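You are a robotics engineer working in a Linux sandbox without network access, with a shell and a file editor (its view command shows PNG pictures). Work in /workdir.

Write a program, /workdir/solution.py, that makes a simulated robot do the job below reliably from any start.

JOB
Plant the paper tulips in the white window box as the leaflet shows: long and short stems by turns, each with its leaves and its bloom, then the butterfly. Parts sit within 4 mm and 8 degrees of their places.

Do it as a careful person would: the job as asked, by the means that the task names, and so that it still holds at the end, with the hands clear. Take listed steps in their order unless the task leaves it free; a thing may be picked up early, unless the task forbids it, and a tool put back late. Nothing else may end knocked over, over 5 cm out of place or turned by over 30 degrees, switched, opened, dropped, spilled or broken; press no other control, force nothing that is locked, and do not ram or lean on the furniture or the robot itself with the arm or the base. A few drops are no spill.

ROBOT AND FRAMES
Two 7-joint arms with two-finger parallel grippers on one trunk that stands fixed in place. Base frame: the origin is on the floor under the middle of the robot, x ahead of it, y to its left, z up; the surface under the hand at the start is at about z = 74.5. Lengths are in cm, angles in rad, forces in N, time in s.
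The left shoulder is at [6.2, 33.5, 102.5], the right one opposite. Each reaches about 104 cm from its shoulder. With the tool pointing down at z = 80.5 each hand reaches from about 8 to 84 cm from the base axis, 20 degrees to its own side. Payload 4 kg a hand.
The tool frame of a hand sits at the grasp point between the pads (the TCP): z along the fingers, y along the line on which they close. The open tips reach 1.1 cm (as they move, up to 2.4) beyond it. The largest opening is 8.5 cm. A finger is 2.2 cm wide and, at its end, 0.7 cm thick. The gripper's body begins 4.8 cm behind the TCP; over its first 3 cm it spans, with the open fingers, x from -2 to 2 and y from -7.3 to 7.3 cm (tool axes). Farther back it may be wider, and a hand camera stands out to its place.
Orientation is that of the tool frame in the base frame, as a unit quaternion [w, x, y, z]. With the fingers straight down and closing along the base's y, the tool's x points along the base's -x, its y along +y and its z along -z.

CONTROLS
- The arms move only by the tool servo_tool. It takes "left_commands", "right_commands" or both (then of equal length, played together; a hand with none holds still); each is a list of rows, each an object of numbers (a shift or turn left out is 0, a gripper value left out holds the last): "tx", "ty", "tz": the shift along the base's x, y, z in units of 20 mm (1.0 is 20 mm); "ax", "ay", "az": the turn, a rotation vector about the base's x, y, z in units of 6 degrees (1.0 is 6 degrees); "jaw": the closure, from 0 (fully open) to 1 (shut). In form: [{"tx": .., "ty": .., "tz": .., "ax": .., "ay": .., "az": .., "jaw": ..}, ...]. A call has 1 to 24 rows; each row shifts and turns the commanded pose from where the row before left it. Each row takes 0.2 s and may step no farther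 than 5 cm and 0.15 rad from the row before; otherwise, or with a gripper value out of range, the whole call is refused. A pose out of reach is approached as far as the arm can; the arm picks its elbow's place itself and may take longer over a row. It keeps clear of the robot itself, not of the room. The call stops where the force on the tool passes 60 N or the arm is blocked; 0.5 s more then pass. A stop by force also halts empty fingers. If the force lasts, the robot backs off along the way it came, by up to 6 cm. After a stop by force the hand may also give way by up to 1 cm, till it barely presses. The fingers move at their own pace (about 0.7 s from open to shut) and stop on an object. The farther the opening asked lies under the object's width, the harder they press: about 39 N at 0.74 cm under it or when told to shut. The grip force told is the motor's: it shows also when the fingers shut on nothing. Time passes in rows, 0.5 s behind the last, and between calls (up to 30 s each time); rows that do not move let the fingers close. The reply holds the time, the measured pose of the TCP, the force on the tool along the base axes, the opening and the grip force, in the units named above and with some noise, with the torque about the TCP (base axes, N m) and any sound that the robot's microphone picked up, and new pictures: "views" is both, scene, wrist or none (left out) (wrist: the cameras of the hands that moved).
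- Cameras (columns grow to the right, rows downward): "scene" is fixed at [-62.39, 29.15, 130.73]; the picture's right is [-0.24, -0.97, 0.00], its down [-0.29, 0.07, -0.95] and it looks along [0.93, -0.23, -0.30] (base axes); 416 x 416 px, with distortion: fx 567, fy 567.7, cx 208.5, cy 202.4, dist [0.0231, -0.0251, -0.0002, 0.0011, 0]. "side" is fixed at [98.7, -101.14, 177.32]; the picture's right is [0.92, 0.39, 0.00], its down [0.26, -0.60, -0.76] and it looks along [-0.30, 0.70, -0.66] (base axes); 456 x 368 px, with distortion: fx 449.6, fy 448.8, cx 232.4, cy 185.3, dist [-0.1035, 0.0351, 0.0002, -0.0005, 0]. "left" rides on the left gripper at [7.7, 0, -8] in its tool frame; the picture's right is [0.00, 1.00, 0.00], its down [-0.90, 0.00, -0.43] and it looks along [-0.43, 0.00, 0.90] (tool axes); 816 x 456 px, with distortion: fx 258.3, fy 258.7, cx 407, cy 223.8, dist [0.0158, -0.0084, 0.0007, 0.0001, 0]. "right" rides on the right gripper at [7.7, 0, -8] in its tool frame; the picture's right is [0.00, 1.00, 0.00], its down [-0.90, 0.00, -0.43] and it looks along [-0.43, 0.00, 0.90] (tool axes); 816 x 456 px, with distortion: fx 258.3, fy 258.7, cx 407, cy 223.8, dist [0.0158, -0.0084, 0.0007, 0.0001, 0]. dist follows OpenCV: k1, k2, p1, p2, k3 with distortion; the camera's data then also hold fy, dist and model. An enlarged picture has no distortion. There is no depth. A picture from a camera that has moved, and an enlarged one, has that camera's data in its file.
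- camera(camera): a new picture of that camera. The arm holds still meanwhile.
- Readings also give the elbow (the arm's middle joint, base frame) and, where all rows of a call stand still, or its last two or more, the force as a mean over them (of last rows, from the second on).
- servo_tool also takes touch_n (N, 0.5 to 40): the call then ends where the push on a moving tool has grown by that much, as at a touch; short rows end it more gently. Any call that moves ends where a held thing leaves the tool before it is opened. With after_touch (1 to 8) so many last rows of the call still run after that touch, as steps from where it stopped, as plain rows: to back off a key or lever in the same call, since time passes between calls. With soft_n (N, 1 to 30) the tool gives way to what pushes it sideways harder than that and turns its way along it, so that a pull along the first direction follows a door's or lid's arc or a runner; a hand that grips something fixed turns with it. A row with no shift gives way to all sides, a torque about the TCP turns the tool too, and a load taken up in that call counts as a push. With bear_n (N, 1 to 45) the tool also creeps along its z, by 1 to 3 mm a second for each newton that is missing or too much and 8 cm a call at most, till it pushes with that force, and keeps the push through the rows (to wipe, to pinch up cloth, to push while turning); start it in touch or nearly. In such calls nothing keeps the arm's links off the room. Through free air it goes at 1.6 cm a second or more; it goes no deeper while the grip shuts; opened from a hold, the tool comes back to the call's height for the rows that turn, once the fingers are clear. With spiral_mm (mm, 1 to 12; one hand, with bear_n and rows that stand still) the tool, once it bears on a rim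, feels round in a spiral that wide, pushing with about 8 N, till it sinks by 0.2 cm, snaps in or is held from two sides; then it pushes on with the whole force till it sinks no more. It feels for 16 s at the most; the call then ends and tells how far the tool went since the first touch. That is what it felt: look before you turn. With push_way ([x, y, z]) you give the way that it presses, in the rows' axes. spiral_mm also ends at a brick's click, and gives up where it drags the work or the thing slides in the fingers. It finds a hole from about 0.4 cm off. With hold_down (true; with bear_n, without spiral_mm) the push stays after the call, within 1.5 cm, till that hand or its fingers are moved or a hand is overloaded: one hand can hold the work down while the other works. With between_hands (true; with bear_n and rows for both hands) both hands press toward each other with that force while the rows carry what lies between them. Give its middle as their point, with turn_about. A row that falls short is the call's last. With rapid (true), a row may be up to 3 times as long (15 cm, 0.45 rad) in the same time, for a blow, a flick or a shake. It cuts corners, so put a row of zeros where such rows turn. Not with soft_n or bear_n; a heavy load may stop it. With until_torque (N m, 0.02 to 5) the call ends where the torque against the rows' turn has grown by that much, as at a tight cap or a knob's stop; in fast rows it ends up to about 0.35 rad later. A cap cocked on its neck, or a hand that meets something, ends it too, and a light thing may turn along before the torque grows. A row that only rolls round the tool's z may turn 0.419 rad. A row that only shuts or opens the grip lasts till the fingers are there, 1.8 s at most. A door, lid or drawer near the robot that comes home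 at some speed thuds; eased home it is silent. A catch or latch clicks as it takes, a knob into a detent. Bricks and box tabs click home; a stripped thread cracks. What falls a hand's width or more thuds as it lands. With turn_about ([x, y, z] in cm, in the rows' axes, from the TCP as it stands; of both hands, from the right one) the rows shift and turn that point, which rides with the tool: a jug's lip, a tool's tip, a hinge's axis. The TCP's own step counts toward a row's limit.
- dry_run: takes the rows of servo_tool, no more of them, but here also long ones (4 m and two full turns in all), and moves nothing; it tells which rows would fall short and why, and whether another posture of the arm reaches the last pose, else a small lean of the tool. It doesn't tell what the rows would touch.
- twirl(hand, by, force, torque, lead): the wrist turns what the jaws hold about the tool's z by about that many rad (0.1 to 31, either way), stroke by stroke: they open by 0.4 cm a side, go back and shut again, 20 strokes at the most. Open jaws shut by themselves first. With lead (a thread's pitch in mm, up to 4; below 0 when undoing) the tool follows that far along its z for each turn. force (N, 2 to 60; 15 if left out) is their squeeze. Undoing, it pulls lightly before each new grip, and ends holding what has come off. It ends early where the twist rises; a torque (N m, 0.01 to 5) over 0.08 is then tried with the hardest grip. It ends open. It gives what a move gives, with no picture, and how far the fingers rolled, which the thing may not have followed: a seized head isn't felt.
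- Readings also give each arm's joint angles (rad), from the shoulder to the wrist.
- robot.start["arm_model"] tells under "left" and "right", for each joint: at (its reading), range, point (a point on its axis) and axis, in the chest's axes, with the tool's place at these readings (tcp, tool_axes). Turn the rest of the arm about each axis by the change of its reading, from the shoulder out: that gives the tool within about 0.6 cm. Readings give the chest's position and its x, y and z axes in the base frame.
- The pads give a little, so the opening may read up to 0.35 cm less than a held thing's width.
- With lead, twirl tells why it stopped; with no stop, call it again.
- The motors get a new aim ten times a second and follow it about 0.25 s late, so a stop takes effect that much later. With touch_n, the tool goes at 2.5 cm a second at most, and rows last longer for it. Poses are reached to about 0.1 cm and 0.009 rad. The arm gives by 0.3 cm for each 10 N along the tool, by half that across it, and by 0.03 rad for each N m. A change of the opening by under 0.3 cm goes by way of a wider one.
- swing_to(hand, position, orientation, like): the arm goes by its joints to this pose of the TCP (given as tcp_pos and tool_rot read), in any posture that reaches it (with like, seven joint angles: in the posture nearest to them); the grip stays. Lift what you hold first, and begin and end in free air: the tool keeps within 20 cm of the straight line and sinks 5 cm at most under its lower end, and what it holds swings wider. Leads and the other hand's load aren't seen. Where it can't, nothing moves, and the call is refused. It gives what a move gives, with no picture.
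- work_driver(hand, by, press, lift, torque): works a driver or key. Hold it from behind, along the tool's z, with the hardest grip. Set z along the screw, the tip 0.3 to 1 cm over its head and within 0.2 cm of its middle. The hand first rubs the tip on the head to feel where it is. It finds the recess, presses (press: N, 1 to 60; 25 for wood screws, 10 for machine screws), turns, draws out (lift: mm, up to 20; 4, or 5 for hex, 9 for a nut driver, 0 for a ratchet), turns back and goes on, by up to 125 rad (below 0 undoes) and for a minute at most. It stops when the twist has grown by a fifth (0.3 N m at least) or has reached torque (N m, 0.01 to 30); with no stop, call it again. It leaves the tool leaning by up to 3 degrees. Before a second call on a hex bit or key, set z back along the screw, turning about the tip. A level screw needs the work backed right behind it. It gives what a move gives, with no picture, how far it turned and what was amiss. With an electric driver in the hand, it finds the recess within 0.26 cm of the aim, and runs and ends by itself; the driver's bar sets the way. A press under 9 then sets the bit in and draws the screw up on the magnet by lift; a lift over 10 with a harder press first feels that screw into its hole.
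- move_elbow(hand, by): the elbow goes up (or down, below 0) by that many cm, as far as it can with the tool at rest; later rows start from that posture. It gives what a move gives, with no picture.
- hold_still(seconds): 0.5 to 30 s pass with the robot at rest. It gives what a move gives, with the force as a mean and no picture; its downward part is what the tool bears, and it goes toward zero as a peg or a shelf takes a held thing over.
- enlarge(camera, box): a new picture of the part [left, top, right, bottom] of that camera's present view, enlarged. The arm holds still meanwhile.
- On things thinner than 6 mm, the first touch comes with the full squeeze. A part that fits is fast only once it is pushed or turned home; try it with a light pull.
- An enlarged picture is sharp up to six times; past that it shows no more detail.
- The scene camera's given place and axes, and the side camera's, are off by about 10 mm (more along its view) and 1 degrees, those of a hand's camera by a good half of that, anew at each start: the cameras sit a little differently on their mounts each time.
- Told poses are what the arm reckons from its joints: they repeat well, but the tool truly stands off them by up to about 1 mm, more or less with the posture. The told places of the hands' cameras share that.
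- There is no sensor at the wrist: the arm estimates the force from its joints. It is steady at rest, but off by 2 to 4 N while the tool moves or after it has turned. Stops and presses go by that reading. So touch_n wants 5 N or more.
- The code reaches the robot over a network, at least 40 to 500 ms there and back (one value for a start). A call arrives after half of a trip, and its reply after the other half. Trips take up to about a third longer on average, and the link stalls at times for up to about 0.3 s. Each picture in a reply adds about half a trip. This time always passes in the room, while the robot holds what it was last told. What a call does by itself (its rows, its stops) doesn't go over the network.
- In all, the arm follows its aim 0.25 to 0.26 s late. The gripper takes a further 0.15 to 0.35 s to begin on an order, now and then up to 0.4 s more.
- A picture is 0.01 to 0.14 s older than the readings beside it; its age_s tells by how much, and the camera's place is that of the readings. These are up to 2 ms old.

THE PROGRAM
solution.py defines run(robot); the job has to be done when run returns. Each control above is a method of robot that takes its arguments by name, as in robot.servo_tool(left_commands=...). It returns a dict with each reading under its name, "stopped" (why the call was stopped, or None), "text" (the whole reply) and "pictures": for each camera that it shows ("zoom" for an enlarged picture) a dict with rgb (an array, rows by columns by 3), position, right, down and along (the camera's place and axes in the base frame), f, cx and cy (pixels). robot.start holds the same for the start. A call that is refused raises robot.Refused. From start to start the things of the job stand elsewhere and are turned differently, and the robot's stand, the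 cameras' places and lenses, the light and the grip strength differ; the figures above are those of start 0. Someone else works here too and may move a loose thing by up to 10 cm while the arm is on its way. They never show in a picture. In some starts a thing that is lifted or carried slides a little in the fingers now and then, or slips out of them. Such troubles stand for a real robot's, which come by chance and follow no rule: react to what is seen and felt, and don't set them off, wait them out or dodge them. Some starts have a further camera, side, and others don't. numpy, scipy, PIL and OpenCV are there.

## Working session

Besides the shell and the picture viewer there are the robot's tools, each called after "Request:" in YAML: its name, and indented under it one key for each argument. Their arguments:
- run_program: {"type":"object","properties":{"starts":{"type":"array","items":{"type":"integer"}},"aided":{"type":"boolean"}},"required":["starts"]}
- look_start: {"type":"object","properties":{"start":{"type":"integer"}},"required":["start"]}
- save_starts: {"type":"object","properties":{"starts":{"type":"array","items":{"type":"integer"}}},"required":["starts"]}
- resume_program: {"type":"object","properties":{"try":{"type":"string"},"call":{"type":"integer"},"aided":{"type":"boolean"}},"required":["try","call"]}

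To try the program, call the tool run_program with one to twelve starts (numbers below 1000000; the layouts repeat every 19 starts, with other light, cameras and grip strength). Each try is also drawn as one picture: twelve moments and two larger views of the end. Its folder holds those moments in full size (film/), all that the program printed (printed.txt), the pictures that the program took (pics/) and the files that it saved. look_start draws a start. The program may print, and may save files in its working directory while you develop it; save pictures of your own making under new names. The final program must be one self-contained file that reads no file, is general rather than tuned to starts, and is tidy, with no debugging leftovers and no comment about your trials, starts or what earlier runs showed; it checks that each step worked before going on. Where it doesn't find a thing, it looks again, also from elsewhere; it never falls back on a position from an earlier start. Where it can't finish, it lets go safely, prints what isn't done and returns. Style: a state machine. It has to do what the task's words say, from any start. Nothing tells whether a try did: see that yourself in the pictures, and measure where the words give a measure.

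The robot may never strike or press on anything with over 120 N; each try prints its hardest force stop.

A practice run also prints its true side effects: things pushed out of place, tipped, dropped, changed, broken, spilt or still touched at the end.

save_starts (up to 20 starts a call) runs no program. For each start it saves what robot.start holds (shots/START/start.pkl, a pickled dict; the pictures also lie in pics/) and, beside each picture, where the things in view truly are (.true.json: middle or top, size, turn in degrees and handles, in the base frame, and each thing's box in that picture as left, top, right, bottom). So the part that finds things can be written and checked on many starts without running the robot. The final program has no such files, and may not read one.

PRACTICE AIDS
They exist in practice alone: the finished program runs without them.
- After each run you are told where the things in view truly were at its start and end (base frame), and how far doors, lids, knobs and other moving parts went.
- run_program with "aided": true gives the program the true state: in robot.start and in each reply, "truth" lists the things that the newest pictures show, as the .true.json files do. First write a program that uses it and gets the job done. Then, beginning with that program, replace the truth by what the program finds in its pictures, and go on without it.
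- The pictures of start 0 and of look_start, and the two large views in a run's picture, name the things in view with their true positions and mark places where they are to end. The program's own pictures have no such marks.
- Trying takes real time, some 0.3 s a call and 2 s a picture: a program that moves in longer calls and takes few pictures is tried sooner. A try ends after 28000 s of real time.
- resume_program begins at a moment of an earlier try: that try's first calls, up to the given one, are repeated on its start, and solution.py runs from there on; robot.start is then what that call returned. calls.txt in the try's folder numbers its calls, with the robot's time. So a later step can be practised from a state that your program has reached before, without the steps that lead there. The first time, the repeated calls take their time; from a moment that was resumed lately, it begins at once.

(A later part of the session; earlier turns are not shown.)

```bash
mkdir -p /workdir/src && cd /workdir && cat > src/a_geometry.py <<'E'
"""Plants the paper tulips in the window box as the leaflet shows.

A state machine finds the box, calibrates the hand camera on its holes and locates every part
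by fitting its shape to the pictures. It then fetches, checks and seats one part after another.
Lengths are in cm and poses are 4 x 4 matrices in the base frame, unless a name says otherwise.
"""
from dataclasses import dataclass, field
from functools import lru_cache
from itertools import combinations, product

import cv2
import numpy as np
from scipy import ndimage
from scipy.optimize import least_squares
from scipy.spatial import ConvexHull, cKDTree
from scipy.spatial.transform import Rotation

# ---------------------------------------------------------------------------------------------
# Geometry

X, Y, Z = np.eye(3)
SIGNS = np.array(list(product((-1, 1), repeat=3)))


def length(vectors):
    return np.linalg.norm(vectors, axis=-1)


def unit(vectors):
    vectors = np.asarray(vectors, float)
    return vectors / np.maximum(length(vectors), 1e-9)[..., None]


def pose(position=(0, 0, 0), axes=np.eye(3)):
    result = np.eye(4)
    result[:3, :3], result[:3, 3] = axes, position
    return result


def turn(axis, degrees):
    return pose(axes=Rotation.from_rotvec(np.radians(degrees) * np.asarray(axis)).as_matrix())


def frame(position, y, z):
    """The pose with this z axis and the y axis nearest to y."""
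    z = unit(z)
    x = unit(np.cross(y, z))
    return pose(position, np.column_stack([x, np.cross(z, x), z]))


def inverse(poses):
    return np.linalg.inv(poses)


def carry(poses, points):
    """Points of a frame, or of each of many frames, in the frame that holds it."""
    points = np.asarray(points, float)
    if poses.ndim == 2:
        return points @ poses[:3, :3].T + poses[:3, 3]
    return points @ poses[:, :3, :3].transpose(0, 2, 1) + poses[:, None, :3, 3]


def moved(poses, shift):
    result = poses.copy()
    result[..., :3, 3] += shift
    return result


def backed(poses, distance):
    """Tool poses drawn back along the fingers."""
    return moved(poses, -distance * poses[..., :3, 2])


def rotation_between(start, end):
    return Rotation.from_matrix(end[:3, :3] @ start[:3, :3].T).as_rotvec()


def angle_between(first, second):
    trace = (first[..., :3, :3] * second[..., :3, :3]).sum((-1, -2))
    return np.degrees(np.arccos(np.clip((trace - 1) / 2, -1, 1)))


def twisted(start, step, about):
    """A pose after a small shift (step[:3]) and a turn (step[3:]) about a point."""
    axes = Rotation.from_rotvec(step[3:]).as_matrix()
    return pose(about + step[:3] - axes @ about, axes) @ start


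def straight_path(stops, pace, swivel=0.12):
    """Poses along straight lines through the stops, the first included."""
    path = [stops[0]]
    for start, end in zip(stops, stops[1:]):
        step = np.r_[end[:3, 3] - start[:3, 3], rotation_between(start, end)]
        count = int(max(1, np.ceil(length(step[:3]) / pace), np.ceil(length(step[3:]) / swivel)))
        path += [twisted(start, step * (i + 1) / count, start[:3, 3]) for i in range(count)]
    return np.array(path)


def line(start, end, spacing):
    count = int(np.ceil(length(np.subtract(end, start)) / spacing)) + 1
    return np.linspace(start, end, max(count, 2))


def block(low, high, within=np.eye(4)):
    """A box, as its pose and half sizes, from two opposite corners in a frame."""
    low, high = np.array(low, float), np.array(high, float)
    return within @ pose((low + high) / 2), np.abs(high - low) / 2


class Boxes:
    """A set of solid boxes."""

    def __init__(self, blocks):
        self.blocks = list(blocks)
        frames = inverse(np.array([place for place, _ in self.blocks]))
        self.axes = frames[:, :3, :3].transpose(1, 0, 2).reshape(-1, 3).astype(np.float32)
        self.origins = frames[:, :3, 3].T.reshape(-1, 1).astype(np.float32)
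        self.halves = np.array([half for _, half in self.blocks], np.float32).T[:, :, None]
        self.corners = np.vstack([carry(place, SIGNS * half) for place, half in self.blocks])

    def local(self, points):
        flat = np.asarray(points, np.float32).reshape(-1, 3)
        return (self.axes @ flat.T + self.origins).reshape(3, len(self.blocks), -1)

    def gap(self, points):
        """Each point's distance from the nearest box, below zero inside one."""
        beyond = np.abs(self.local(points)) - self.halves
        outside = np.sqrt((np.maximum(beyond, 0) ** 2).sum(0))
        return (outside + np.minimum(beyond.max(0), 0)).min(0).reshape(np.shape(points)[:-1])

    def hide(self, eye, points, spare=0.4):
        """Whether a box lies between the eye and each point."""
        start = self.local(eye)
        way = self.local(points) - start + 1e-6
        first, second = (-self.halves - start) / way, (self.halves - start) / way
        enter, leave = np.minimum(first, second).max(0), np.maximum(first, second).min(0)
        return ((enter < leave) & (enter > 0) & (enter < 1 - spare / length(points - eye))).any(0)


E
cat > src/b_robot.py <<'E'
# ---------------------------------------------------------------------------------------------
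# The robot's build

UPPER_ARM, FOREARM, HAND_LENGTH = 42.08, 31.44, 30.95
SHOULDERS = {"right": np.array([6, -33, 102.48]), "left": np.array([6, 33, 102.48])}
JOINT_SENSE = {"right": np.array([1, 1, -1, 1, -1, 1, -1]), "left": np.array([-1, 1, 1, 1, 1, 1, 1])}
JOINT_LOW = np.array([-3.054, -2.199, -3.054, 0.035, -3.054, -2.042, -3.054])
JOINT_HIGH = np.array([3.054, 2.199, 3.054, 2.53, 3.054, 2.042, 3.054])
ELBOW_SWIVELS = np.radians(np.arange(-60, 61, 15))
ARM_RADIUS = 5.5
FULL_OPENING = 8.52
PAD_LENGTH, PAD_WIDTH = 3.75, 2.2
CAMERA_MOUNT = frame((7.7, 0, -8), (-0.9026, 0, -0.4305), (-0.4305, 0, 0.9026))


def tip_reach(opening):
    """How far the finger tips reach beyond the TCP at this opening."""
    return np.sqrt(5.75 ** 2 - (opening / 2 - 0.56) ** 2) - 3.3


@lru_cache(maxsize=None)
def hand_shape(opening):
    """The hand as boxes in the tool frame. The first two are the pads."""
    inner, tip = opening / 2, tip_reach(opening)
    crank = 0.8 * (1 - opening / FULL_OPENING)
    rocker = (3.06 + 3.17 * np.cos(crank - 0.12), -8.35 + 3.17 * np.sin(crank - 0.12))
    knuckle = (inner + 2.56, tip - 5.1)

    def link(start, end, half_width, half_thickness):
        start, end = np.r_[0, start], np.r_[0, end]
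        half = np.array([half_width, half_thickness, length(end - start) / 2 + 0.4])
        return frame((start + end) / 2, np.cross(end - start, X), end - start), half

    finger = [
        block((-1.1, inner, tip - PAD_LENGTH), (1.1, inner + 0.75, tip)),
        block((-0.8, inner + 0.7, tip - 4.4), (0.8, inner + 1.45, tip - 1.3)),
        link((inner + 0.8, tip - 4.45), knuckle, 1.35, 0.55),
        link(knuckle, rocker, 1.35, 0.55),
        link((inner + 0.76, tip - 4.45), (1.32, -7.75), 1.95, 0.55),
    ]
    both = [(side @ place, half) for place, half in finger for side in (np.eye(4), turn(Z, 180))]
    return Boxes(both + [
        block((-2, -6.0, -9.6), (2, 6.0, -6.2)),
        block((-3.8, -4.3, -14), (3.8, 4.3, -7.8)),
        block((6.2, -1.4, -12), (9.8, 1.4, -6.6)),
        block((-4.7, -4.8, -19), (9.2, 4.8, -11.8)),
        block((-5.9, -2.5, -14.5), (0, 2.5, -10.6)),
        block((-4.6, -4.6, -HAND_LENGTH - 3), (4.6, 4.6, -14)),
    ])


def arm_frames(side, joints):
    """The tool's pose, and each joint's axis and a point on it."""
    axes, place = np.eye(3), SHOULDERS[side]
    joint_axes, joint_points = np.empty((7, 3)), np.empty((7, 3))
    for i, link in enumerate((0, 0, UPPER_ARM, 0, FOREARM, 0, HAND_LENGTH)):
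        angle = joints[i] * JOINT_SENSE[side][i]
        c, s = np.cos(angle), np.sin(angle)
        joint_axes[i], joint_points[i] = axes[:, 2 - i % 2] * JOINT_SENSE[side][i], place
        axes = axes @ ([[c, 0, s], [0, 1, 0], [-s, 0, c]] if i % 2 else [[c, -s, 0], [s, c, 0], [0, 0, 1]])
        place = place + link * axes[:, 2]
    return pose(place, axes * (-1, -1, 1)), joint_axes, joint_points


def joint_strain(joints):
    """How awkward a posture is; without end at the joints' limits."""
    room = np.minimum(joints - JOINT_LOW, JOINT_HIGH - joints)
    near_limit = (np.maximum(0.45 - room, 0) ** 2).sum(-1)
    twist = (joints ** 2 * (0.12, 0, 0.12, 0, 0.1, 0, 0.06)).sum(-1)
    return np.where(room.min(-1) > 0.07, 8 * near_limit + twist, np.inf)


def postures(side, tools, near=None):
    """The best joint angles for each tool pose, with their cost and the elbow's place."""
    def dot(a, b):
        return (a * b).sum(-1)

    def spin(angle, a, b):
        return np.cos(angle)[..., None] * a + np.sin(angle)[..., None] * b

    wrist = (backed(tools, HAND_LENGTH)[:, :3, 3] - SHOULDERS[side])[:, None]
    span, way = length(wrist), unit(wrist)
    along = (UPPER_ARM ** 2 - FOREARM ** 2 + span ** 2) / (2 * span)
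    across = np.sqrt(np.maximum(UPPER_ARM ** 2 - along ** 2, 0))
    up = unit(Z - way * way[..., 2:])
    elbow = way * along[..., None] + across[..., None] * spin(ELBOW_SWIVELS, up, np.cross(way, up))
    upper, fore = unit(elbow), unit(wrist - elbow)
    q1, q2 = np.arctan2(upper[..., 1], upper[..., 0]), np.arccos(upper[..., 2])
    y2 = spin(q1, Y, -X)
    x2 = np.cross(y2, upper)
    q3, q4 = np.arctan2(dot(fore, y2), dot(fore, x2)), np.arccos(np.clip(dot(fore, upper), -1, 1))
    y4 = spin(q3, y2, -x2)
    tool_x, tool_y, tool_z = (tools[:, None, :3, i] for i in range(3))
    q5 = np.arctan2(dot(tool_z, y4), dot(tool_z, np.cross(y4, fore)))
    q6 = np.arccos(np.clip(dot(tool_z, fore), -1, 1))
    q7 = np.arctan2(-dot(tool_y, fore), dot(tool_x, fore))
    branches = []
    for shoulder, hand in product((0, 1), repeat=2):
        flips = np.pi * np.array([shoulder, 0, shoulder, 0, hand, 0, hand])
        angles = np.stack([q1, q2 * (1 - 2 * shoulder), q3, q4, q5, q6 * (1 - 2 * hand), q7], -1)
        branches.append((angles + flips + np.pi) % (2 * np.pi) - np.pi)
    joints = np.concatenate(branches, 1) * JOINT_SENSE[side]
    cost = joint_strain(joints) + np.tile(ELBOW_SWIVELS, 4) ** 2
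    if near is not None:
        cost += 0.15 * ((joints - near) ** 2).sum(-1)
    cost[(span[:, 0] >= UPPER_ARM + FOREARM) | (wrist[:, 0, 0] < 12)] = np.inf
    rows, best = np.arange(len(tools)), cost.argmin(1)
    return joints[rows, best], cost[rows, best], elbow[rows, best % len(ELBOW_SWIVELS)] + SHOULDERS[side]


def follow(side, joints, path):
    """Joint angles and elbow places as the servo follows a path; None if it would fall short."""
    track, elbows = [], []
    for goal in path:
        before = joints
        for _ in range(12):
            tool, axes, points = arm_frames(side, joints)
            error = np.r_[(goal[:3, 3] - tool[:3, 3]) / 100, rotation_between(tool, goal)]
            if length(error * (5, 5, 5, 1, 1, 1)) < 0.003:
                break
            jacobian = np.vstack([np.cross(axes, tool[:3, 3] - points).T / 100, axes.T])
            step = jacobian.T @ np.linalg.solve(jacobian @ jacobian.T + 1e-5 * np.eye(6), error)
            joints = joints + step / max(1, np.abs(step).max() / 0.2)
        else:
            return None
        if np.abs(joints - before).max() > 0.6 or np.isinf(joint_strain(joints)):
            return None
        track.append(joints)
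        elbows.append(points[3])
    return np.array(track), np.array(elbows)


E
cat > tmp/t4.py <<'E'
import sys,pickle,json,glob
exec(open('src/a_geometry.py').read()+open('src/b_robot.py').read())
np.set_printoptions(precision=3,suppress=True,linewidth=170)
s=pickle.load(open('shots/9/start.pkl','rb'))
for h in('right','left'):
    q=np.array(s[h+'_joint angles']);T=arm_frames(h,q)[0];print(T[:3,3],s[h+'_tcp_pos'],postures(h,T[None],q),q,s[h+'_elbow'])
    c=s['pictures'][h];w,x,y,z=s[h+'_tool_rot'];Tt=pose(s[h+'_tcp_pos'],Rotation.from_quat([x,y,z,w]).as_matrix());print(inverse(Tt)@pose(c['position'],np.c_[c['right'],c['down'],c['along']]))
print(CAMERA_MOUNT)
L=pickle.load(open('runs/008_start9/log.pkl','rb'))[1]
print([(t,list(r.keys())) for t,r in L][:3],len(L))
print(open('runs/008_start9/calls.txt').read()[-2500:])
E
python tmp/t4.py; tail -30 runs/009_start9/calls.txt | cut -c1-250
```

```text
[ 31.38  -56.652 104.951] [31.59, -56.71, 104.95] (array([[-0.749,  0.105, -0.   ,  1.737,  0.001,  1.3  , -2.39 ]]), array([0.415]), array([[  9.233, -36.008, 144.328]])) [-0.628  0.106  0.136  1.737 -0.014  1.3   -2.372] [9.39, -36.1, 144.31]
[[ 0.001 -0.903 -0.43   7.65 ]
 [ 1.     0.001  0.001 -0.05 ]
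 [ 0.    -0.43   0.903 -8.03 ]
 [ 0.     0.     0.     1.   ]]
[ 52.468  16.686 101.584] [51.69, 16.83, 102.03] (array([[ 0.042,  0.494, -0.484,  1.356,  0.229,  1.345,  2.613]]), array([0.528]), array([[ 25.94 ,  32.155, 139.526]])) [-0.089  0.539 -0.724  1.356  0.354  1.375  2.51 ] [27.11, 35.6, 138.81]
[[-0.    -0.903 -0.43   7.774]
 [ 1.    -0.001  0.     0.046]
 [-0.001 -0.43   0.903 -7.976]
 [ 0.     0.     0.     1.   ]]
[[ 0.    -0.903 -0.43   7.7  ]
 [ 1.     0.     0.     0.   ]
 [ 0.    -0.43   0.903 -8.   ]
 [ 0.     0.     0.     1.   ]]
[('', ['stopped', 'text', '4.63 times; it has an f, cx and cy of its own', 'pictures']), ('', ['stopped', 'text', '5.45 times; it has an f, cx and cy of its own', 'pictures'])] 2
1 3.0 s servo_tool
2 10.7 s swing_to
3 11.7 s servo_tool
4 12.8 s servo_tool
5 13.8 s servo_tool
6 14.9 s servo_tool
7 16.0 s servo_tool
8 17.0 s servo_tool
9 19.1 s servo_tool
10 21.5 s servo_tool
11 24.5 s servo_tool
12 27.7 s servo_tool
13 31.3 s servo_tool
14 35.7 s servo_tool
15 37.9 s servo_tool
16 40.3 s servo_tool
17 44.0 s servo_tool
18 46.1 s servo_tool
19 46.4 s dry_run
20 47.5 s move_elbow
21 49.9 s swing_to
22 54.0 s swing_to
23 56.1 s servo_tool
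24 57.7 s servo_tool
25 59.7 s servo_tool
26 60.7 s servo_tool
27 63.5 s servo_tool
28 67.0 s servo_tool
29 67.3 s enlarge
30 68.7 s servo_tool
31 69.5 s enlarge
32 81.5 s swing_to
33 81.8 s enlarge

7 32.2 s swing_to
8 32.5 s enlarge
9 39.3 s swing_to
10 41.5 s swing_to
11 41.8 s enlarge
12 49.0 s swing_to
13 49.4 s enlarge
14 55.3 s swing_to
15 55.7 s enlarge
16 60.7 s swing_to
17 61.0 s enlarge
18 66.2 s swing_to
19 66.6 s enlarge
20 71.5 s swing_to
21 71.8 s enlarge
22 79.5 s swing_to
23 81.1 s servo_tool
24 83.5 s servo_tool
25 85.7 s servo_tool
26 86.7 s servo_tool
27 89.2 s servo_tool
28 93.0 s servo_tool
29 103.2 s swing_to
30 103.5 s enlarge
31 113.0 s swing_to
32 113.4 s enlarge
33 116.8 s servo_tool
34 124.2 s servo_tool
35 124.5 s enlarge
36 125.0 s enlarge
```

```bash
cd /workdir && cat > tmp/t4.py <<'E'
import sys,pickle,json,glob
exec(open('src/a_geometry.py').read()+open('src/b_robot.py').read())
np.set_printoptions(precision=3,suppress=True,linewidth=170)
for k in range(0,19,2):
  s=pickle.load(open(f'shots/{k}/start.pkl','rb'));o=[]
  for h in('right','left'):
    q=np.array(s[h+'_joint angles']);T=arm_frames(h,q)[0]
    c=s['pictures'][h];w,x,y,z=s[h+'_tool_rot'];Tt=pose(s[h+'_tcp_pos'],Rotation.from_quat([x,y,z,w]).as_matrix());o+=[(inverse(Tt)@pose(c['position'],np.c_[c['right'],c['down'],c['along']]))[:3,3],T[:3,3]-Tt[:3,3]]
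  print(*o)
print(s['arm_model'])
print({k:v for k,v in s['pictures']['right'].items() if k!='rgb'})
E
python tmp/t4.py
```

```text
[ 7.69  0.05 -8.04] [ 0.478  0.017 -0.133] [ 7.656 -0.095 -7.965] [-1.017 -0.04   0.447]
[ 7.726  0.041 -8.034] [ 0.216 -0.049 -0.105] [ 7.67 -0.05 -7.98] [-0.578 -0.047  0.089]
[ 7.76  0.05 -8.02] [ 0.794  0.227 -0.387] [ 7.634 -0.005 -7.945] [ 1.18  -0.028 -0.588]
[ 7.63  -0.049 -8.05 ] [ 0.818  0.187 -0.405] [ 7.744  0.01  -7.966] [-1.167  0.482  0.281]
[ 7.64   0.054 -8.02 ] [ 1.404 -0.275 -0.549] [ 7.74 -0.03 -7.98] [ 0.39  -0.1   -0.197]
[ 7.684 -0.1   -8.025] [ 0.615  0.22  -0.261] [ 7.774  0.01  -7.946] [-1.233  0.137  0.549]
[ 7.62 -0.05 -8.03] [ 0.216  0.003 -0.025] [ 7.796 -0.01  -7.954] [-1.109 -0.035  0.494]
[ 7.71  0.11 -8.01] [ 0.763  0.149 -0.439] [ 7.634 -0.049 -7.965] [ 0.953  0.058 -0.349]
[ 7.7    0.055 -8.04 ] [ 1.219  0.124 -0.627] [ 7.69 -0.07 -7.99] [ 0.83  -0.079 -0.19 ]
[ 7.696  0.105 -8.035] [ 0.561  0.063 -0.208] [ 7.68 -0.03 -7.95] [ 1.49   0.308 -0.55 ]
{'left': {'at': [-0.92171, 0.47717, -1.43833, 1.53257, 0.47194, 1.5427, 2.62393], 'range': [[-3.05433, 3.05433], [-2.19911, 2.19911], [-3.05433, 3.05433], [0.03491, 2.53073], [-3.05433, 3.05433], [-2.04204, 2.04204], [-3.05433, 3.05433]], 'point': [[6.0, 33.0, -12.84], [5.57, 33.32, 0.0], [10.91, 41.41, 18.69], [16.47, 48.61, 37.66], [34.35, 37.87, 37.4], [43.56, 32.65, 37.12], [43.57, 32.61, 20.37]], 'axis': [[0.0, 0.0, -1.0], [-0.7967, 0.6044, 0.0], [0.2776, 0.3659, 0.8883], [0.427, 0.7813, -0.4553], [0.8706, -0.4913, -0.0266], [0.4914, 0.8709, -0.0009], [0.0008, -0.0015, -1.0]], 'slides': [False, False, False, False, False, False, False], 'tcp': [43.58, 32.59, 6.17], 'tool_axes': [[-1.0, -0.004, -0.0008], [-0.004, 1.0, -0.0015], [0.0008, -0.0015, -1.0]]}, 'right':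 {'at': [0.2536, 0.37123, -0.43197, 1.2816, 0.15237, 1.52193, 2.47523], 'range': [[-3.05433, 3.05433], [-2.19911, 2.19911], [-3.05433, 3.05433], [0.03491, 2.53073], [-3.05433, 3.05433], [-2.04204, 2.04204], [-3.05433, 3.05433]], 'point': [[6.0, -33.0, -12.84], [6.14, -33.52, 0.0], [13.68, -32.22, 19.61], [20.68, -29.81, 39.31], [36.65, -16.43, 38.36], [44.95, -9.87, 37.83], [44.93, -9.87, 21.09]], 'axis': [[0.0, 0.0, 1.0], [-0.2509, 0.968, 0.0], [-0.3511, -0.091, -0.9319], [-0.6055, 0.7812, 0.1519], [-0.7847, -0.6179, 0.0499], [-0.6187, 0.7857, 0.0003], [0.001, 0.0004, 1.0]], 'slides': [False, False, False, False, False, False, False], 'tcp': [44.91, -9.87, 6.88], 'tool_axes': [[-1.0, -0.0007, 0.001], [-0.0007, 1.0, -0.0004], [-0.001, -0.0004, -1.0]]}}
{'position': array([ 37.22,  -9.77, 117.41]), 'right': array([-0.001,  1.   , -0.002]), 'down': array([0.903, 0.002, 0.43 ]), 'along': array([ 0.43 , -0.001, -0.903]), 'f': 258.3, 'cx': 407.0, 'cy': 223.8, 'fy': 258.7, 'dist': array([ 0.016, -0.008,  0.001,  0.   ,  0.   ]), 'model': 'radial', 'age_s': 0.106}
```

```bash
cd /workdir && python - <<'E'
s=open('src/b_robot.py').read()
s=s.replace('''    for i, link in enumerate((0, 0, UPPER_ARM, 0, FOREARM, 0, HAND_LENGTH)):
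''','''    hand = 1 if side == "right" else -1
    links = ((0, 0), (-1.18, 0), (0, UPPER_ARM), (1.28, 0), (0, FOREARM), (0, 0), (0, HAND_LENGTH))
    for i, (aside, onward) in enumerate(links):
''').replace("place = place + link * axes[:, 2]","place = place + axes @ (0, hand * aside, onward)")
open('src/b_robot.py','w').write(s)
E
python tmp/t4.py | head -10; cat runs/008_start9/printed.txt | head -60 | cut -c1-220
```

```text
[ 7.69  0.05 -8.04] [ 0.12  -0.082  0.024] [ 7.656 -0.095 -7.965] [ 0.007  0.009 -0.038]
[ 7.726  0.041 -8.034] [ 0.007 -0.095 -0.045] [ 7.67 -0.05 -7.98] [ 0.001 -0.011  0.013]
[ 7.76  0.05 -8.02] [0.029 0.077 0.043] [ 7.634 -0.005 -7.945] [ 0.008  0.072 -0.021]
[ 7.63  -0.049 -8.05 ] [0.002 0.018 0.077] [ 7.744  0.01  -7.966] [-0.005  0.01  -0.028]
[ 7.64   0.054 -8.02 ] [-0.012 -0.031 -0.037] [ 7.74 -0.03 -7.98] [-0.078  0.041  0.007]
[ 7.684 -0.1   -8.025] [-0.04   0.017  0.019] [ 7.774  0.01  -7.946] [-0.021  0.033 -0.022]
[ 7.62 -0.05 -8.03] [ 0.046 -0.013  0.022] [ 7.796 -0.01  -7.954] [-0.047 -0.009 -0.039]
[ 7.71  0.11 -8.01] [ 0.031 -0.014 -0.01 ] [ 7.634 -0.049 -7.965] [ 0.005  0.004 -0.004]
[ 7.7    0.055 -8.04 ] [-0.004  0.039  0.002] [ 7.69 -0.07 -7.99] [ 0.016 -0.012 -0.001]
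[ 7.696  0.105 -8.035] [ 0.082 -0.078 -0.014] [ 7.68 -0.03 -7.95] [0.003 0.02  0.031]
want [ 0.26  0.3   0.    1.58  0.05  0.83 -0.1 ]
swing None 10.7 [-0.03 -0.01  0.05] [0.23, 0.304, -0.03, 1.574, 0.061, 0.831, -0.119] [18.38, -30.59, 142.6]
[59.97, -20.03, 105.04] 11.7
[59.97, -20.03, 105.04] 12.8
[60.05, -19.99, 105.03] 13.8
[60.05, -19.99, 105.04] 14.9
[60.21, -20.02, 105.04] 16.0
[60.2, -20.01, 105.07] 17.0
[-0.07  0.07 -0.13] [0.524, 0.311, -0.237, 1.719, 0.122, 0.777, -0.105] 2.1 2.0
[0.13 0.06 0.14] [-0.213, 0.747, -0.335, 1.077, -0.182, 0.976, 0.867] 2.4 2.2
[-0.05  0.04 -0.06] [0.244, 0.798, 0.372, 1.386, -0.323, 0.15, 0.021] 3.0 3.0
[ 0.02 -0.18 -0.01] [0.035, 0.431, -0.332, 1.634, -0.166, 0.628, 0.586] 3.2 2.9
[0.06 0.08 0.  ] [1.655, 0.23, 1.323, 2.072, 0.356, 0.944, -1.592] 3.6 3.9
[-0.09  0.04  0.04] [0.075, 0.426, -0.286, 1.628, -0.187, 0.639, 0.592] 4.4 4.1
[-0.04 -0.07 -0.02] [-0.168, 0.44, -0.494, 1.52, 0.026, 1.208, 1.461] 2.2 2.6
[-0.06  0.02 -0.08] [-0.478, 0.621, -0.525, 1.546, -0.552, 0.588, 1.292] 2.4 2.3
[-0.07 -0.03  0.08] [0.955, 0.047, 0.065, 2.033, 0.354, 0.873, -1.093] 3.7 3.5
[ 0.11  0.02 -0.04] [0.461, 0.309, 0.286, 1.58, -0.101, 0.833, 0.024] 2.1 2.7
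{'stopped': None, 'text': 'right hand would fall short: row 2, 3, 4 (row 2: joint 4 at its end (1 is at the shoulder); short by 25.0 cm and 0.0 rad; no clear posture reaches the last pose from here; it does with the tool
1.3999999999999986 [0.463, 0.304, 0.288, 1.588, -0.099, 0.826, 0.021]
want [ 0.51  0.3  -0.25  1.73  0.12  0.78 -0.11]
swing None 49.9 [-0.04  0.01 -0.01] [0.518, 0.305, -0.244, 1.724, 0.129, 0.771, -0.117] [17.2, -27.3, 142.6]
2.3999999999999986
want [-0.11  0.72 -0.12  1.1  -0.35  0.99  0.96]
swing None 54.0 [-0.01 -0.03  0.02] [-0.119, 0.724, -0.14, 1.086, -0.337, 0.995, 0.948] [33.5, -36.8, 134.09]
4.100000000000001
[-0.    0.01 -0.04] [-0.637, 0.62, -0.714, 1.936, -0.876, 0.117, 1.559] 2.1 2.0
[0.01 0.04 0.04] [-0.759, 1.161, -0.974, 1.995, -0.62, -0.367, 1.67] 1.6 2.1
[ 0.13  0.01 -0.11] [-0.454, 0.372, -0.41, 1.796, -0.756, 0.475, 1.269] 2.8 3.9
[ 0.31 -0.6  -0.13] [0.4, 0.806, 0.096, 0.576, 0.005, 2.054, 0.237] 3.5 5.2
bloom bottom [ 53.2521875  -16.88586396 105.95828538] [0.76859259 0.48026996 0.42261826]
[ 0.27 -5.55 -0.05] [0.372, 0.803, 0.021, 0.581, 0.042, 2.049, 0.199] 1.7 1.5
bloom bottom [ 53.67647619 -12.99982882 107.24289322] [ 5.29919264e-01 -8.48048096e-01  2.25367332e-16]
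want [ 0.26  0.85 -0.12  2.48  0.72 -1.89  0.19]
refused it found no way there; nothing moved
want [-0.05  0.62 -0.15  2.    1.4  -1.39 -0.49]
swing None 81.5 [ 0.06  0.02 -0.03] [-0.086, 0.634, -0.187, 2.0, 1.403, -1.368, -0.478] [30.69, 35.59, 136.39]
```

```bash
cd /workdir && cat > src/c_kit.py <<'E'
# ---------------------------------------------------------------------------------------------
# The kit. Its frame lies on the mat under hole 1, with x along the row and y toward the leaflet.

SURFACE_HEIGHT = 74.5
MAT_THICKNESS = 0.9
SOIL_LEVEL, HOLE_DEPTH, SOCKET_DEPTH = 4.5, 3.5, 2.0
HOLES = np.array([(x, 0, SOIL_LEVEL) for x in (0, 5.5, 11, 16.5, 22, 27.7)])
RACK_LEVEL = 2.65
RACK_HOLES = np.array([(-14, y, RACK_LEVEL) for y in np.arange(-16.5, 9, 5)])
PEGS = [(x, -15) for x in np.arange(-0.5, 28, 7)] + [(40.8, y) for y in np.arange(-17, 10, 6.5)]
MAT = ((-23.3, -22.3, -MAT_THICKNESS), (49.6, 31, 0))
WINDOW_BOX = ((-3.5, -3.5, 0), (30.8, 3.5, SOIL_LEVEL + 0.1))
RACK = ((-15.5, -18.7, 0), (-12.5, 10.7, RACK_LEVEL))
TABLES = ((-24.8, -23.8, -40), (140, 34, -MAT_THICKNESS))
WALL = ((-200, 34, -75), (200, 80, 150))
CLOTH = ((59, -3, -2), (84, 24, 10))
LEAFLET = ((-7.5, 0, 0), (34.8, 12, 30.5), pose((0, 11, 0)) @ turn(X, -30))
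BLOOM_ORDER = ("red", "yellow", "pink", "purple", "orange")


class Shape:
    """A kind of part: convex pieces, and the turns that leave it as it was."""

    def __init__(self, pieces, symmetries):
        self.pieces = [np.array(piece, float) for piece in pieces]
        self.symmetries = np.array(symmetries)
        self.corners = np.vstack(self.pieces)
        self.skin = self.sample(0.2)
        self.points = np.vstack([self.thin_out(self.skin, 0.7), self.thin_out(self.corners, 0.3)])
        self.middle = self.skin.mean(0)
        self.radius = length(self.corners - self.middle).max()

    def sample(self, spacing):
        points = []
        for piece in self.pieces:
            for a, b, c in piece[ConvexHull(piece).simplices]:
                points += [line(a, end, spacing) for end in line(b, c, spacing)]
        return self.thin_out(np.vstack(points), spacing)

    @staticmethod
    def thin_out(points, spacing):
        return points[np.unique(np.round(points / spacing), axis=0, return_index=True)[1]]


def turns_about_z(count):
    return [turn(Z, 360 * i / count) for i in range(count)]


def round_piece(*rings):
    angles = np.radians(np.arange(0, 360, 22.5))
    return [(r * np.cos(a), r * np.sin(a), z) for r, z in rings for a in angles]


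def square_piece(*rings):
    return [(x * half, y * half, z) for half, z in rings for x in (-1, 1) for y in (-1, 1)]


def stem_shape(size):
    rod = round_piece((0.33, 0), (0.5, 0.4), (0.5, size - 0.4), (0.33, size))
    ends = (np.eye(4), pose((0, 0, size)) @ turn(X, 180))
    return Shape([rod], [end @ spin for end in ends for spin in turns_about_z(24)])


def leaf_shape():
    half = np.array([(0, 3.41, 7.0), (1.3, 1.67, 4.43), (1.03, 1.03, 2.4), (0, 0.92, 0.86)])
    half = np.vstack([half, half + (0, 0.08, -0.03)])
    blades = [half * (x, y, 1) for x in (-1, 1) for y in (-1, 1)]
    return Shape([square_piece((0.88, 0), (1.03, 2.8))] + blades, turns_about_z(2))


def bloom_shape():
    body = square_piece((0.85, 0), (1.65, 1.15), (1.65, 2.25), (1.55, 3.03))
    bud = square_piece((0.9, 3.03)) + [(0, 0, 4.73)]
    petal = [(1.85, 0, 5.0), (1.55, 1.55, 3.03), (1.55, -1.55, 3.03), (1.65, 0, 2.25), (1.1, 0, 3.03)]
    return Shape([body, bud] + [carry(spin, petal) for spin in turns_about_z(4)], turns_about_z(4))


def butterfly_shape():
    stick = round_piece((0.24, 0), (0.4, 0.4), (0.4, 9.85))
    upper = np.array([(0.2, 0.55, 10.32), (2.49, 1.18, 11.77), (2.19, 1.13, 9.6), (0.2, 0.55, 9.3)])
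    lower = np.array([(0.2, 0.55, 9.15), (1.8, 1.02, 9.4), (1.89, 1.05, 8.0), (0.71, 0.7, 7.42)])
    wings = [np.vstack([wing, wing + (0, 0.14, 0)]) * (x, 1, 1) for wing in (upper, lower) for x in (-1, 1)]
    return Shape([stick] + wings, [np.eye(4)])


LONG_STEM, SHORT_STEM = stem_shape(16), stem_shape(13)
LEAF, BLOOM, BUTTERFLY = leaf_shape(), bloom_shape(), butterfly_shape()
STEMS = (LONG_STEM, SHORT_STEM)


@dataclass(eq=False)
class Part:
    """One loose part: where it was last seen (None when that is unknown), and in which views."""
    name: str
    shape: Shape
    colour: str
    place: np.ndarray = None
    views: list = field(default_factory=list)

    @property
    def middle(self):
        return carry(self.place, self.shape.middle)


def kit_parts():
    parts = [Part("long stem", LONG_STEM, "green") for _ in range(3)]
    parts += [Part("short stem", SHORT_STEM, "green") for _ in range(2)]
    parts += [Part("leaf pair", LEAF, "green") for _ in range(5)]
    parts += [Part(f"{colour} bloom", BLOOM, colour) for colour in BLOOM_ORDER]
    return parts + [Part("butterfly", BUTTERFLY, "blue")]


def fixture_points():
    """The kit's thin and sharp fixtures as points: pegs and upper edges."""
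    points = [line((x, y, 0.3), (x, y, 1.8), 0.8) + 0.3 * SIGNS[i] * (1, 1, 0) for x, y in PEGS for i in (0, 2, 4, 6)]
    for low, high, *within in (WINDOW_BOX, RACK, LEAFLET):
        ring = [(low[0], low[1]), (high[0], low[1]), (high[0], high[1]), (low[0], high[1])]
        edges = [line((*a, high[2]), (*b, high[2]), 1.0) for a, b in zip(ring, ring[1:] + ring[:1])]
        points.append(carry(within[0] if within else np.eye(4), np.vstack(edges)))
    return np.vstack(points)


class Obstacles:
    """What a hand has to keep clear of: solid boxes and clouds of points."""

    def __init__(self, blocks, points=()):
        self.solids = Boxes(blocks)
        self.points = np.vstack([np.full((1, 3), 1e3), *points]).astype(np.float32)

    def hand_gap(self, tools, opening, load=None):
        """The least gap round the hand at each tool pose. A load is given by points in the tool frame."""
        hand = hand_shape(round(float(opening), 1))
        probes = hand.corners
        if load is not None:
            probes = np.vstack([probes, load])
            hand = Boxes(hand.blocks + [bounding_block(load)])
        gaps = [np.minimum(self.solids.gap(carry(some, probes)).min(1), cloud_gap(hand, some, self.points))
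                for some in np.array_split(tools, len(tools) // 300 + 1)]
        return np.concatenate(gaps)

    def arm_gap(self, tools, elbows):
        wrists = backed(tools, HAND_LENGTH)[:, None, :3, 3]
        probes = wrists + np.linspace(0, 1, 6)[:, None] * (elbows[:, None] - wrists)
        return np.minimum(self.solids.gap(probes), cKDTree(self.points).query(probes)[0]).min(1) - ARM_RADIUS


def bounding_block(points):
    middle = points.mean(0)
    within = pose(middle, np.linalg.svd(points - middle, full_matrices=False)[2].T)
    local = carry(inverse(within), points)
    return block(local.min(0), local.max(0), within)


def cloud_gap(boxes, tools, points, enough=3.0):
    """The least gap between boxes that ride on the tool and a cloud of points, for each tool pose."""
    local = carry(inverse(tools).astype(np.float32), points)
    near = ((local > boxes.corners.min(0) - enough) & (local < boxes.corners.max(0) + enough)).all(-1)
    gaps = np.full(near.shape, enough, np.float32)
    gaps[near] = boxes.gap(local[near])
    return np.minimum(gaps.min(1), enough)


class Scene:
    """What is known of the table."""

    def __init__(self):
        self.kit = None
        self.parts = kit_parts()

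    def located(self, but=()):
        return [part for part in self.parts if part.place is not None and part not in but]

    def fixtures(self):
        solids = [block(*corners, self.kit) for corners in (MAT, TABLES, WINDOW_BOX, RACK, WALL, CLOTH)]
        return solids + [block(*LEAFLET[:2], self.kit @ LEAFLET[2])]

    def obstacles(self, but=(), keep_above=None):
        if self.kit is None:
            return Obstacles([block((-200, -200, 0), (200, 200, SURFACE_HEIGHT + 25))])
        solids = self.fixtures()
        if keep_above is not None:
            solids.append(block((*TABLES[0][:2], 0), (*TABLES[1][:2], keep_above), self.kit))
        clouds = [carry(part.place, part.shape.points) for part in self.located(but)]
        return Obstacles(solids, clouds + [carry(self.kit, fixture_points())])


E
cat > src/d_arm.py <<'E'
# ---------------------------------------------------------------------------------------------
# Moving an arm


class Setback(Exception):
    """A step did not work."""


class Arm:
    def __init__(self, robot, side):
        self.robot, self.side = robot, side
        self.camera_error = np.eye(4)
        self.calibrated = self.parked = False
        self.read(robot.start)
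        self.opening = self.width

    def read(self, reply):
        w, x, y, z = reply[f"{self.side}_tool_rot"]
        self.tool = pose(reply[f"{self.side}_tcp_pos"], Rotation.from_quat([x, y, z, w]).as_matrix())
        self.joints = np.array(reply[f"{self.side}_joint angles"])
        self.width = reply[f"{self.side}_grip_width"]
        self.force = np.array(reply[f"{self.side}_wrist_force"])
        self.stopped = reply.get("stopped")

    def play(self, rows, **options):
        """Runs servo rows; False if they were stopped."""
        for first in range(0, len(rows), 24):
            try:
                self.read(self.robot.servo_tool(**{f"{self.side}_commands": rows[first:first + 24]}, **options))
            except self.robot.Refused as refusal:
                raise Setback(f"the move was refused ({refusal})")
            if self.stopped:
                return False
        return True

    def jaw(self, opening):
        self.opening = float(np.clip(opening, 0, FULL_OPENING))
        return {"jaw": 1 - self.opening / FULL_OPENING}

    def glide(self, stops, pace=4.0, opening=None, **options):
        """Moves along straight lines through the stops, by pace cm a row."""
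        rows = []
        for start, end in zip([self.tool, *stops], stops):
            path = straight_path([start, end], pace, min(0.14, 0.06 * pace))
            shift, swivel = (path[1] - start)[:3, 3] / 2, np.degrees(rotation_between(start, path[1])) / 6
            row = dict(zip(("tx", "ty", "tz", "ax", "ay", "az"), map(float, (*shift, *swivel))))
            rows += [dict(row) for _ in path[1:]] + [{"tx": 0.0}]
        if opening is not None:
            rows[0].update(self.jaw(opening))
        return self.play(rows[:-1], **options)

    def set_fingers(self, opening):
        self.play([self.jaw(opening), {"tx": 0.0}])

    def is_at(self, goal, tolerance=0.6):
        return length((goal - self.tool)[:3, 3]) < tolerance and angle_between(goal, self.tool) < 4 * tolerance

    def settle(self, goal, point, tolerance=0.05):
        """Trims the pose until a point of the tool frame is where the goal pose puts it."""
        for _ in range(4):
            miss = carry(goal, point) - carry(self.tool, point)
            skew = angle_between(goal, self.tool) > 0.7
            if length(miss * (1, 1, 0.4)) < tolerance and not skew:
                break
            self.glide([goal if skew else moved(self.tool, miss)], pace=1.0)

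    def swing(self, goal, joints):
        x, y, z, w = Rotation.from_matrix(goal[:3, :3]).as_quat().tolist()
        try:
            self.read(self.robot.swing_to(hand=self.side, position=goal[:3, 3].tolist(),
                                          orientation=[w, x, y, z], like=joints.tolist()))
        except self.robot.Refused:
            return False
        return not self.stopped

    def posture_for(self, stops):
        """Joint angles at the first stop from which the servo can follow the rest, or None."""
        for near in (self.joints, None):
            for guide in (len(stops) // 2, 0):
                joints, cost, _ = postures(self.side, stops[guide][None], near)
                back = np.isfinite(cost[0]) and follow(self.side, joints[0], straight_path(stops[guide::-1], 2.0))
                if back and follow(self.side, back[0][-1], straight_path(stops, 2.0)):
                    return back[0][-1]
        return None

    def path_is_clear(self, path, obstacles, opening, load, margin):
        """Whether the hand keeps the margin, or near the ends as much as it has there."""
        gaps = obstacles.hand_gap(path, opening, load)
        come = np.r_[0, np.cumsum(length(np.diff(path[:, :3, 3], axis=0)) + angle_between(path[1:], path[:-1]) / 5)]
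        needed = np.minimum(gaps[0] + 0.15 * come, gaps[-1] + 0.15 * (come[-1] - come)) - 0.3
        return (gaps >= np.minimum(needed, margin)).all()

    def travel(self, goal, obstacles, opening=None, load=None, then=()):
        """Goes to the goal by a clear way, in a posture that can go on through the poses in then."""
        self.parked = False
        widest = self.width if opening is None else max(opening, self.width)
        for _ in range(3):
            if any(self.try_way(way, obstacles, widest, opening, load, then) for way in self.ways_to(goal)):
                if self.stopped:
                    raise Setback(f"stopped on the way ({self.stopped})")
                if self.is_at(goal):
                    return
        raise Setback("no clear way")

    def ways_to(self, goal):
        """Ways from here to the goal, the lowest first: where it leaves, where it arrives, and how."""
        here = self.tool
        high = max(here[2, 3], goal[2, 3])
        yield here, goal, goal, "servo"
        for rise, how in [*product((0, 4, 9), ("servo",)), *product((0, 5, 10, 16, 24), ("swing", "servo"))]:
            yield moved(here, (high + rise - here[2, 3]) * Z), moved(goal, (high + rise - goal[2, 3]) * Z), goal, how

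    def try_way(self, way, obstacles, widest, opening, load, then):
        """Takes the way if it is clear and the joints can follow; tells whether it did."""
        leave, arrive, goal, how = way
        if how == "servo":
            path = straight_path([self.tool, leave, arrive, goal], 1.5)
            if not self.path_is_clear(path, obstacles, widest, load, 1.5):
                return False
            onward = straight_path([goal, *then], 2.0)
            track = follow(self.side, self.joints, [*path, *onward])
            if not track or obstacles.arm_gap(np.vstack([path, onward]), track[1]).min() < 1:
                return False
            best = postures(self.side, goal[None])
            if length(track[1][len(path)] - best[2][0]) > 18 or joint_strain(track[0][len(path)]) > best[1][0] + 1:
                return False
            self.glide(self.distinct([leave, arrive, goal]), opening=opening)
            return True
        rising = straight_path([self.tool, leave], 1.5)
        first, last = follow(self.side, self.joints, rising), self.posture_for([arrive, goal, *then])
        if not first or last is None:
            return False
        frames = [arm_frames(self.side, joints) for joints in np.linspace(first[0][-1], last, 40)]
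        arc, elbows = np.array([f[0] for f in frames]), np.array([f[2][3] for f in frames])
        path = np.vstack([rising, arc, straight_path([arrive, goal], 1.5)])
        if not self.path_is_clear(path, obstacles, widest, load, 2.5) or obstacles.arm_gap(arc, elbows).min() < 2:
            return False
        if not self.is_at(leave) and not self.glide([leave]):
            return True
        if not self.swing(arrive, last):
            return bool(self.stopped)
        self.glide([goal], opening=opening)
        return True

    def distinct(self, stops):
        """The stops without those that repeat the pose before them."""
        kept = [end for start, end in zip([self.tool, *stops], stops) if not np.allclose(start, end, atol=0.01)]
        return kept or stops[-1:]

    def photograph(self, target=None, span=None):
        """A view of the hand camera: all of it, or enlarged to span cm round a target."""
        width, middle = 816, np.array([408, 228])
        if target is not None:
            x, y, depth = carry(inverse(self.tool @ CAMERA_MOUNT @ self.camera_error), target)
            width = np.clip(258 * span * 816 / 456 / depth, 140, 816)
            middle = middle + 258 * np.array([x, y]) / depth
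        half = np.array([width, width * 456 / 816]) / 2
        middle = np.clip(middle, half, (816, 456) - half)
        box = np.round([*(middle - half), *(middle + half)]).astype(int).tolist()
        return View(self.robot.enlarge(camera=self.side, box=box)["pictures"]["zoom"], self)


E
cat > src/e_view.py <<'E'
# ---------------------------------------------------------------------------------------------
# Pictures


class View:
    """One picture of a hand camera."""

    def __init__(self, picture, arm):
        self.rgb, self.arm, self.tool, self.opening = picture["rgb"], arm, arm.tool, arm.width
        self.focal, self.centre = picture["f"], np.array([picture["cx"], picture["cy"]])
        self.told = frame(picture["position"], picture["down"], picture["along"])
        self.size = np.array(self.rgb.shape[1::-1])

    @property
    def camera(self):
        return self.told @ self.arm.camera_error

    @property
    def eye(self):
        return self.camera[:3, 3]

    def project(self, points, camera=None):
        """The pixels and depths of points."""
        local = carry(inverse(self.camera if camera is None else camera), points)
        depth = np.maximum(local[..., 2], 0.5)
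        return self.centre + self.focal * local[..., :2] / depth[..., None], depth

    def contains(self, pixels, border=0):
        return ((pixels >= border) & (pixels <= self.size - 1 - border)).all(-1)

    def on_level(self, pixels, height):
        """The points at this height that show at these pixels."""
        rays = np.c_[(pixels - self.centre) / self.focal, np.ones(len(pixels))] @ self.camera[:3, :3].T
        return self.eye + rays * (height - self.eye[2]) / np.minimum(rays[:, 2:], -1e-3)


E
cat > src/f_box.py <<'E'
# ---------------------------------------------------------------------------------------------
# Finding the window box, and calibrating a hand camera on its holes


def dark_spots(view, radius):
    """Pixels of small dark spots on a brownish ground, the plainest first."""
    rgb = view.rgb.astype(np.float32) + 8
    shade = np.log(rgb.mean(2))
    kernel = cv2.getStructuringElement(cv2.MORPH_ELLIPSE, (2 * int(radius * 1.8) + 3,) * 2)
    depth = cv2.morphologyEx(cv2.GaussianBlur(shade, (0, 0), radius / 2), cv2.MORPH_BLACKHAT, kernel)
    around = cv2.GaussianBlur(rgb, (0, 0), 2 * radius)
    brown = (around[..., 0] > 1.1 * around[..., 2]) & (around[..., 0] > around[..., 1])
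    rows, columns = np.nonzero((depth == cv2.dilate(depth, kernel)) & (depth > 0.12) & brown)
    order = np.argsort(-depth[rows, columns])[:120]
    return np.c_[columns, rows][order].astype(float)


def find_kit(view):
    """The kit's frame, from a row of six dark spots; None if the view shows no such row."""
    level = SURFACE_HEIGHT + MAT_THICKNESS + SOIL_LEVEL
    spots = view.on_level(dark_spots(view, 0.5 * view.focal / (view.eye[2] - level)), level)
    spots = spots[length(spots - view.eye) < 110]
    best, least = None, 0.35
    if len(spots) < len(HOLES):
        return None
    tree = cKDTree(spots)
    for first, last in combinations(spots, 2):
        if abs(length(last - first) / HOLES[-1, 0] - 1) < 0.12:
            if np.cross(Z, last - first) @ first < 0:
                first, last = last, first
            miss = tree.query(first + HOLES[:, :1] / HOLES[-1, 0] * (last - first))[0].max()
            if miss < least:
                best, least = frame(first - SOIL_LEVEL * Z, np.cross(Z, last - first), Z), miss
    return best


def hole_pixel(view, hole, reach):
    """The middle of the round dark hole that shows within reach cm of its expected place, or None."""
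    pixel, depth = view.project(hole)
    scale = view.focal / depth
    half = int((reach + 1.0) * scale) + 2
    if not view.contains(pixel, half):
        return None
    corner = np.round(pixel).astype(int) - half
    patch = view.rgb[corner[1]:corner[1] + 2 * half + 1, corner[0]:corner[0] + 2 * half + 1].astype(np.float32)
    shade = cv2.GaussianBlur(patch.mean(2), (0, 0), 0.6)
    rim = carry(pose(hole), round_piece((0.5, 0)))
    spread = np.cov((view.project(rim)[0] - pixel).T, bias=True) * 2
    offsets = np.indices(shade.shape)[::-1].reshape(2, -1).T

    def radii(middle):
        away = offsets - middle
        return np.sqrt((away @ np.linalg.inv(spread) * away).sum(1)).reshape(shade.shape)

    smooth = cv2.GaussianBlur(shade, (0, 0), 0.25 * scale)
    contrast = smooth / (cv2.GaussianBlur(np.minimum(shade, np.median(shade)), (0, 0), 0.9 * scale) + 1)
    middle = offsets[np.where(length(offsets - half) < reach * scale, contrast.ravel(), 9).argmin()].astype(float)
    for _ in range(4):
        radius = radii(middle)
        ring, core = shade[(radius > 1.35) & (radius < 1.9)], shade[radius < 0.6]
        if len(core) < 3 or np.median(core) > 0.75 * np.median(ring):
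            return None
        ground, dark = np.median(ring), np.median(core)
        weights = np.clip(2 * (ground - shade) / (ground - dark) - 0.5, 0, 1) * (radius < 1.45)
        middle = weights.ravel() @ offsets / weights.sum()
    fill = weights.sum() / (np.pi * np.sqrt(np.linalg.det(spread)))
    plain = np.percentile(np.abs(ring - ground), 90) < 0.6 * (ground - dark)
    return corner + middle if plain and 0.5 < fill < 1.4 else None


def calibrate(arm, views, kit):
    """Fits the camera's true seat on the hand, and the kit's frame, to the holes in the views."""
    def unpack(values):
        place = twisted(kit, np.r_[values[6:9], 0, 0, values[9]], kit[:3, 3])
        return twisted(np.eye(4), values[:6], np.zeros(3)), place

    def misses(values):
        error, place = unpack(values)
        result = [values[:3] / 0.6, values[3:6] / 0.012, values[10:] / 0.03]
        for view, slack, found in zip(views, values[10:].reshape(-1, 3), sightings):
            camera = moved(view.told @ error, slack)
            result += [(view.project(carry(place, HOLES[i]), camera)[0] - pixel) / 0.25 for i, pixel in found]
        return np.concatenate(result)

    values, place = np.zeros(10 + 3 * len(views)), kit
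    for reach in (2.0, 0.8, 0.4):
        pixels = [[hole_pixel(view, hole, reach) for hole in carry(place, HOLES)] for view in views]
        sightings = [[(i, pixel) for i, pixel in enumerate(row) if pixel is not None] for row in pixels]
        if sum(len(found) >= 3 for found in sightings) < 4:
            raise Setback("too few views of the holes")
        fit = least_squares(misses, values, loss="soft_l1", f_scale=1.5)
        values = fit.x
        arm.camera_error, place = unpack(values)
    if np.median(np.abs(fit.fun[len(values) - 4:])) > 2:
        raise Setback("the views of the holes disagree")
    arm.calibrated = True
    return place


def looking_at(target, distance, heading, dip):
    """The tool pose whose camera looks at the target from a distance, by heading and dip in degrees."""
    camera = turn(Z, heading) @ turn(Y, dip) @ frame(-distance * X, -Z, X)
    return moved(camera, target) @ inverse(CAMERA_MOUNT)


def vantages(arm, target, distance, obstacles, earlier=(), screens=None):
    """Reachable tool poses for a view of the target, best first: unlike the earlier views, and near."""
    options = product((distance, 1.25 * distance), range(0, 360, 20), (45, 55, 65, 78, 90))
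    tools = np.array([looking_at(target, *option) for option in options])
    _, cost, elbows = postures(arm.side, tools)
    tools, cost, elbows = (values[np.isfinite(cost)] for values in (tools, cost, elbows))
    if not len(tools):
        return []
    cameras = tools @ CAMERA_MOUNT
    clear = (obstacles.hand_gap(tools, 3.0) > 2.5) & (obstacles.arm_gap(tools, elbows) > 3)
    if screens is not None:
        clear &= ~screens.hide(target, cameras[:, :3, 3])
    cost += length(cameras[:, :3, 3] - target) / distance + angle_between(tools, arm.tool) / 250
    for view in earlier:
        apart = np.degrees(np.arccos(np.clip(-cameras[:, :3, 2] @ unit(view.eye - target), -1, 1)))
        cost += np.maximum(50 - apart, 0) / 14
    return list(tools[clear][np.argsort(cost[clear])])


E
cat > dev_tail1.py <<'E'

import pickle, time, sys
np.set_printoptions(precision=2,suppress=True,linewidth=170)
def dump(views,name):
    pickle.dump([dict(rgb=v.rgb,tool=v.tool,opening=v.opening,focal=v.focal,centre=v.centre,told=v.told,size=v.size,side=v.arm.side) for v in views],open(name,'wb'))
def hand_pose(pos,heading,tilt):
    return moved(turn(Z,heading)@turn(Y,-tilt)@turn(X,180),pos)
def run(robot):
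    A,B=Arm(robot,'right'),Arm(robot,'left');S=Scene()
    B.glide([moved(B.tool,(114-B.tool[2,3])*Z)]);A.glide([moved(A.tool,(114-A.tool[2,3])*Z)])
    B.glide([moved(B.tool,np.array([24,52,114])-B.tool[:3,3])])
    A.travel(hand_pose((58,-16,114),15,30),S.obstacles(),opening=2.0)
    v=A.photograph();V=[v];Zs=[]
    S.kit=find_kit(v);print('kit',S.kit is not None and (S.kit[:3,3],np.degrees(np.arctan2(S.kit[1,0],S.kit[0,0]))),v.size,v.focal,v.centre)
    if S.kit is None: dump(V,'wide.pkl');return
    ob=S.obstacles(keep_above=18)
    for u in (-10,8,26,44):
        tg=carry(S.kit,(u,-5,2));got=[]
        for k in range(2):
            for T in vantages(A,tg,30,ob,got+V[-3:-len(got) or None][:0])[:4]:
                t0=time.process_time()
                try: A.travel(T,ob)
                except Setback as e: print('setback',e);continue
                got.append(A.photograph());V.append(got[-1])
                print(u,carry(inverse(S.kit),got[-1].eye),A.joints,(inverse(A.tool)@got[-1].told)[:3,3],round(time.process_time()-t0,2));break
        if u==8: Zs.append(A.photograph(carry(S.kit@LEAFLET[2],(13.6,0,15)),34))
        if u==44: Zs.append(A.photograph(carry(S.kit,(60,0,0)),40))
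    dump(V,'wide.pkl');dump(Zs,'zoom.pkl')
    S.kit=calibrate(A,V,S.kit);print('kit',S.kit[:3,3],np.degrees(np.arctan2(S.kit[1,0],S.kit[0,0])),A.camera_error[:3,3],np.degrees(rotation_between(np.eye(4),A.camera_error)))
E
cat src/[a-f]_*.py dev_tail1.py > solution.py && python -c "
import time;t=time.time()
exec(open('solution.py').read());print(time.time()-t,[(len(s.skin),len(s.points)) for s in (LONG_STEM,LEAF,BLOOM,BUTTERFLY)],len(fixture_points()));print(hand_pose((0,0,0),0,30),looking_at(np.zeros(3),30,0,60))"
```

```text
0.9072580337524414 [(1314, 197), (1652, 156), (2139, 192), (1410, 172)] 392
[[ 0.87 -0.    0.5   0.  ]
 [ 0.   -1.   -0.    0.  ]
 [ 0.5   0.   -0.87  0.  ]
 [ 0.    0.    0.    1.  ]] [[  0.57   0.     0.82 -12.77]
 [  0.    -1.     0.     0.  ]
 [  0.82   0.    -0.57  15.1 ]
 [  0.     0.     0.     1.  ]]
```

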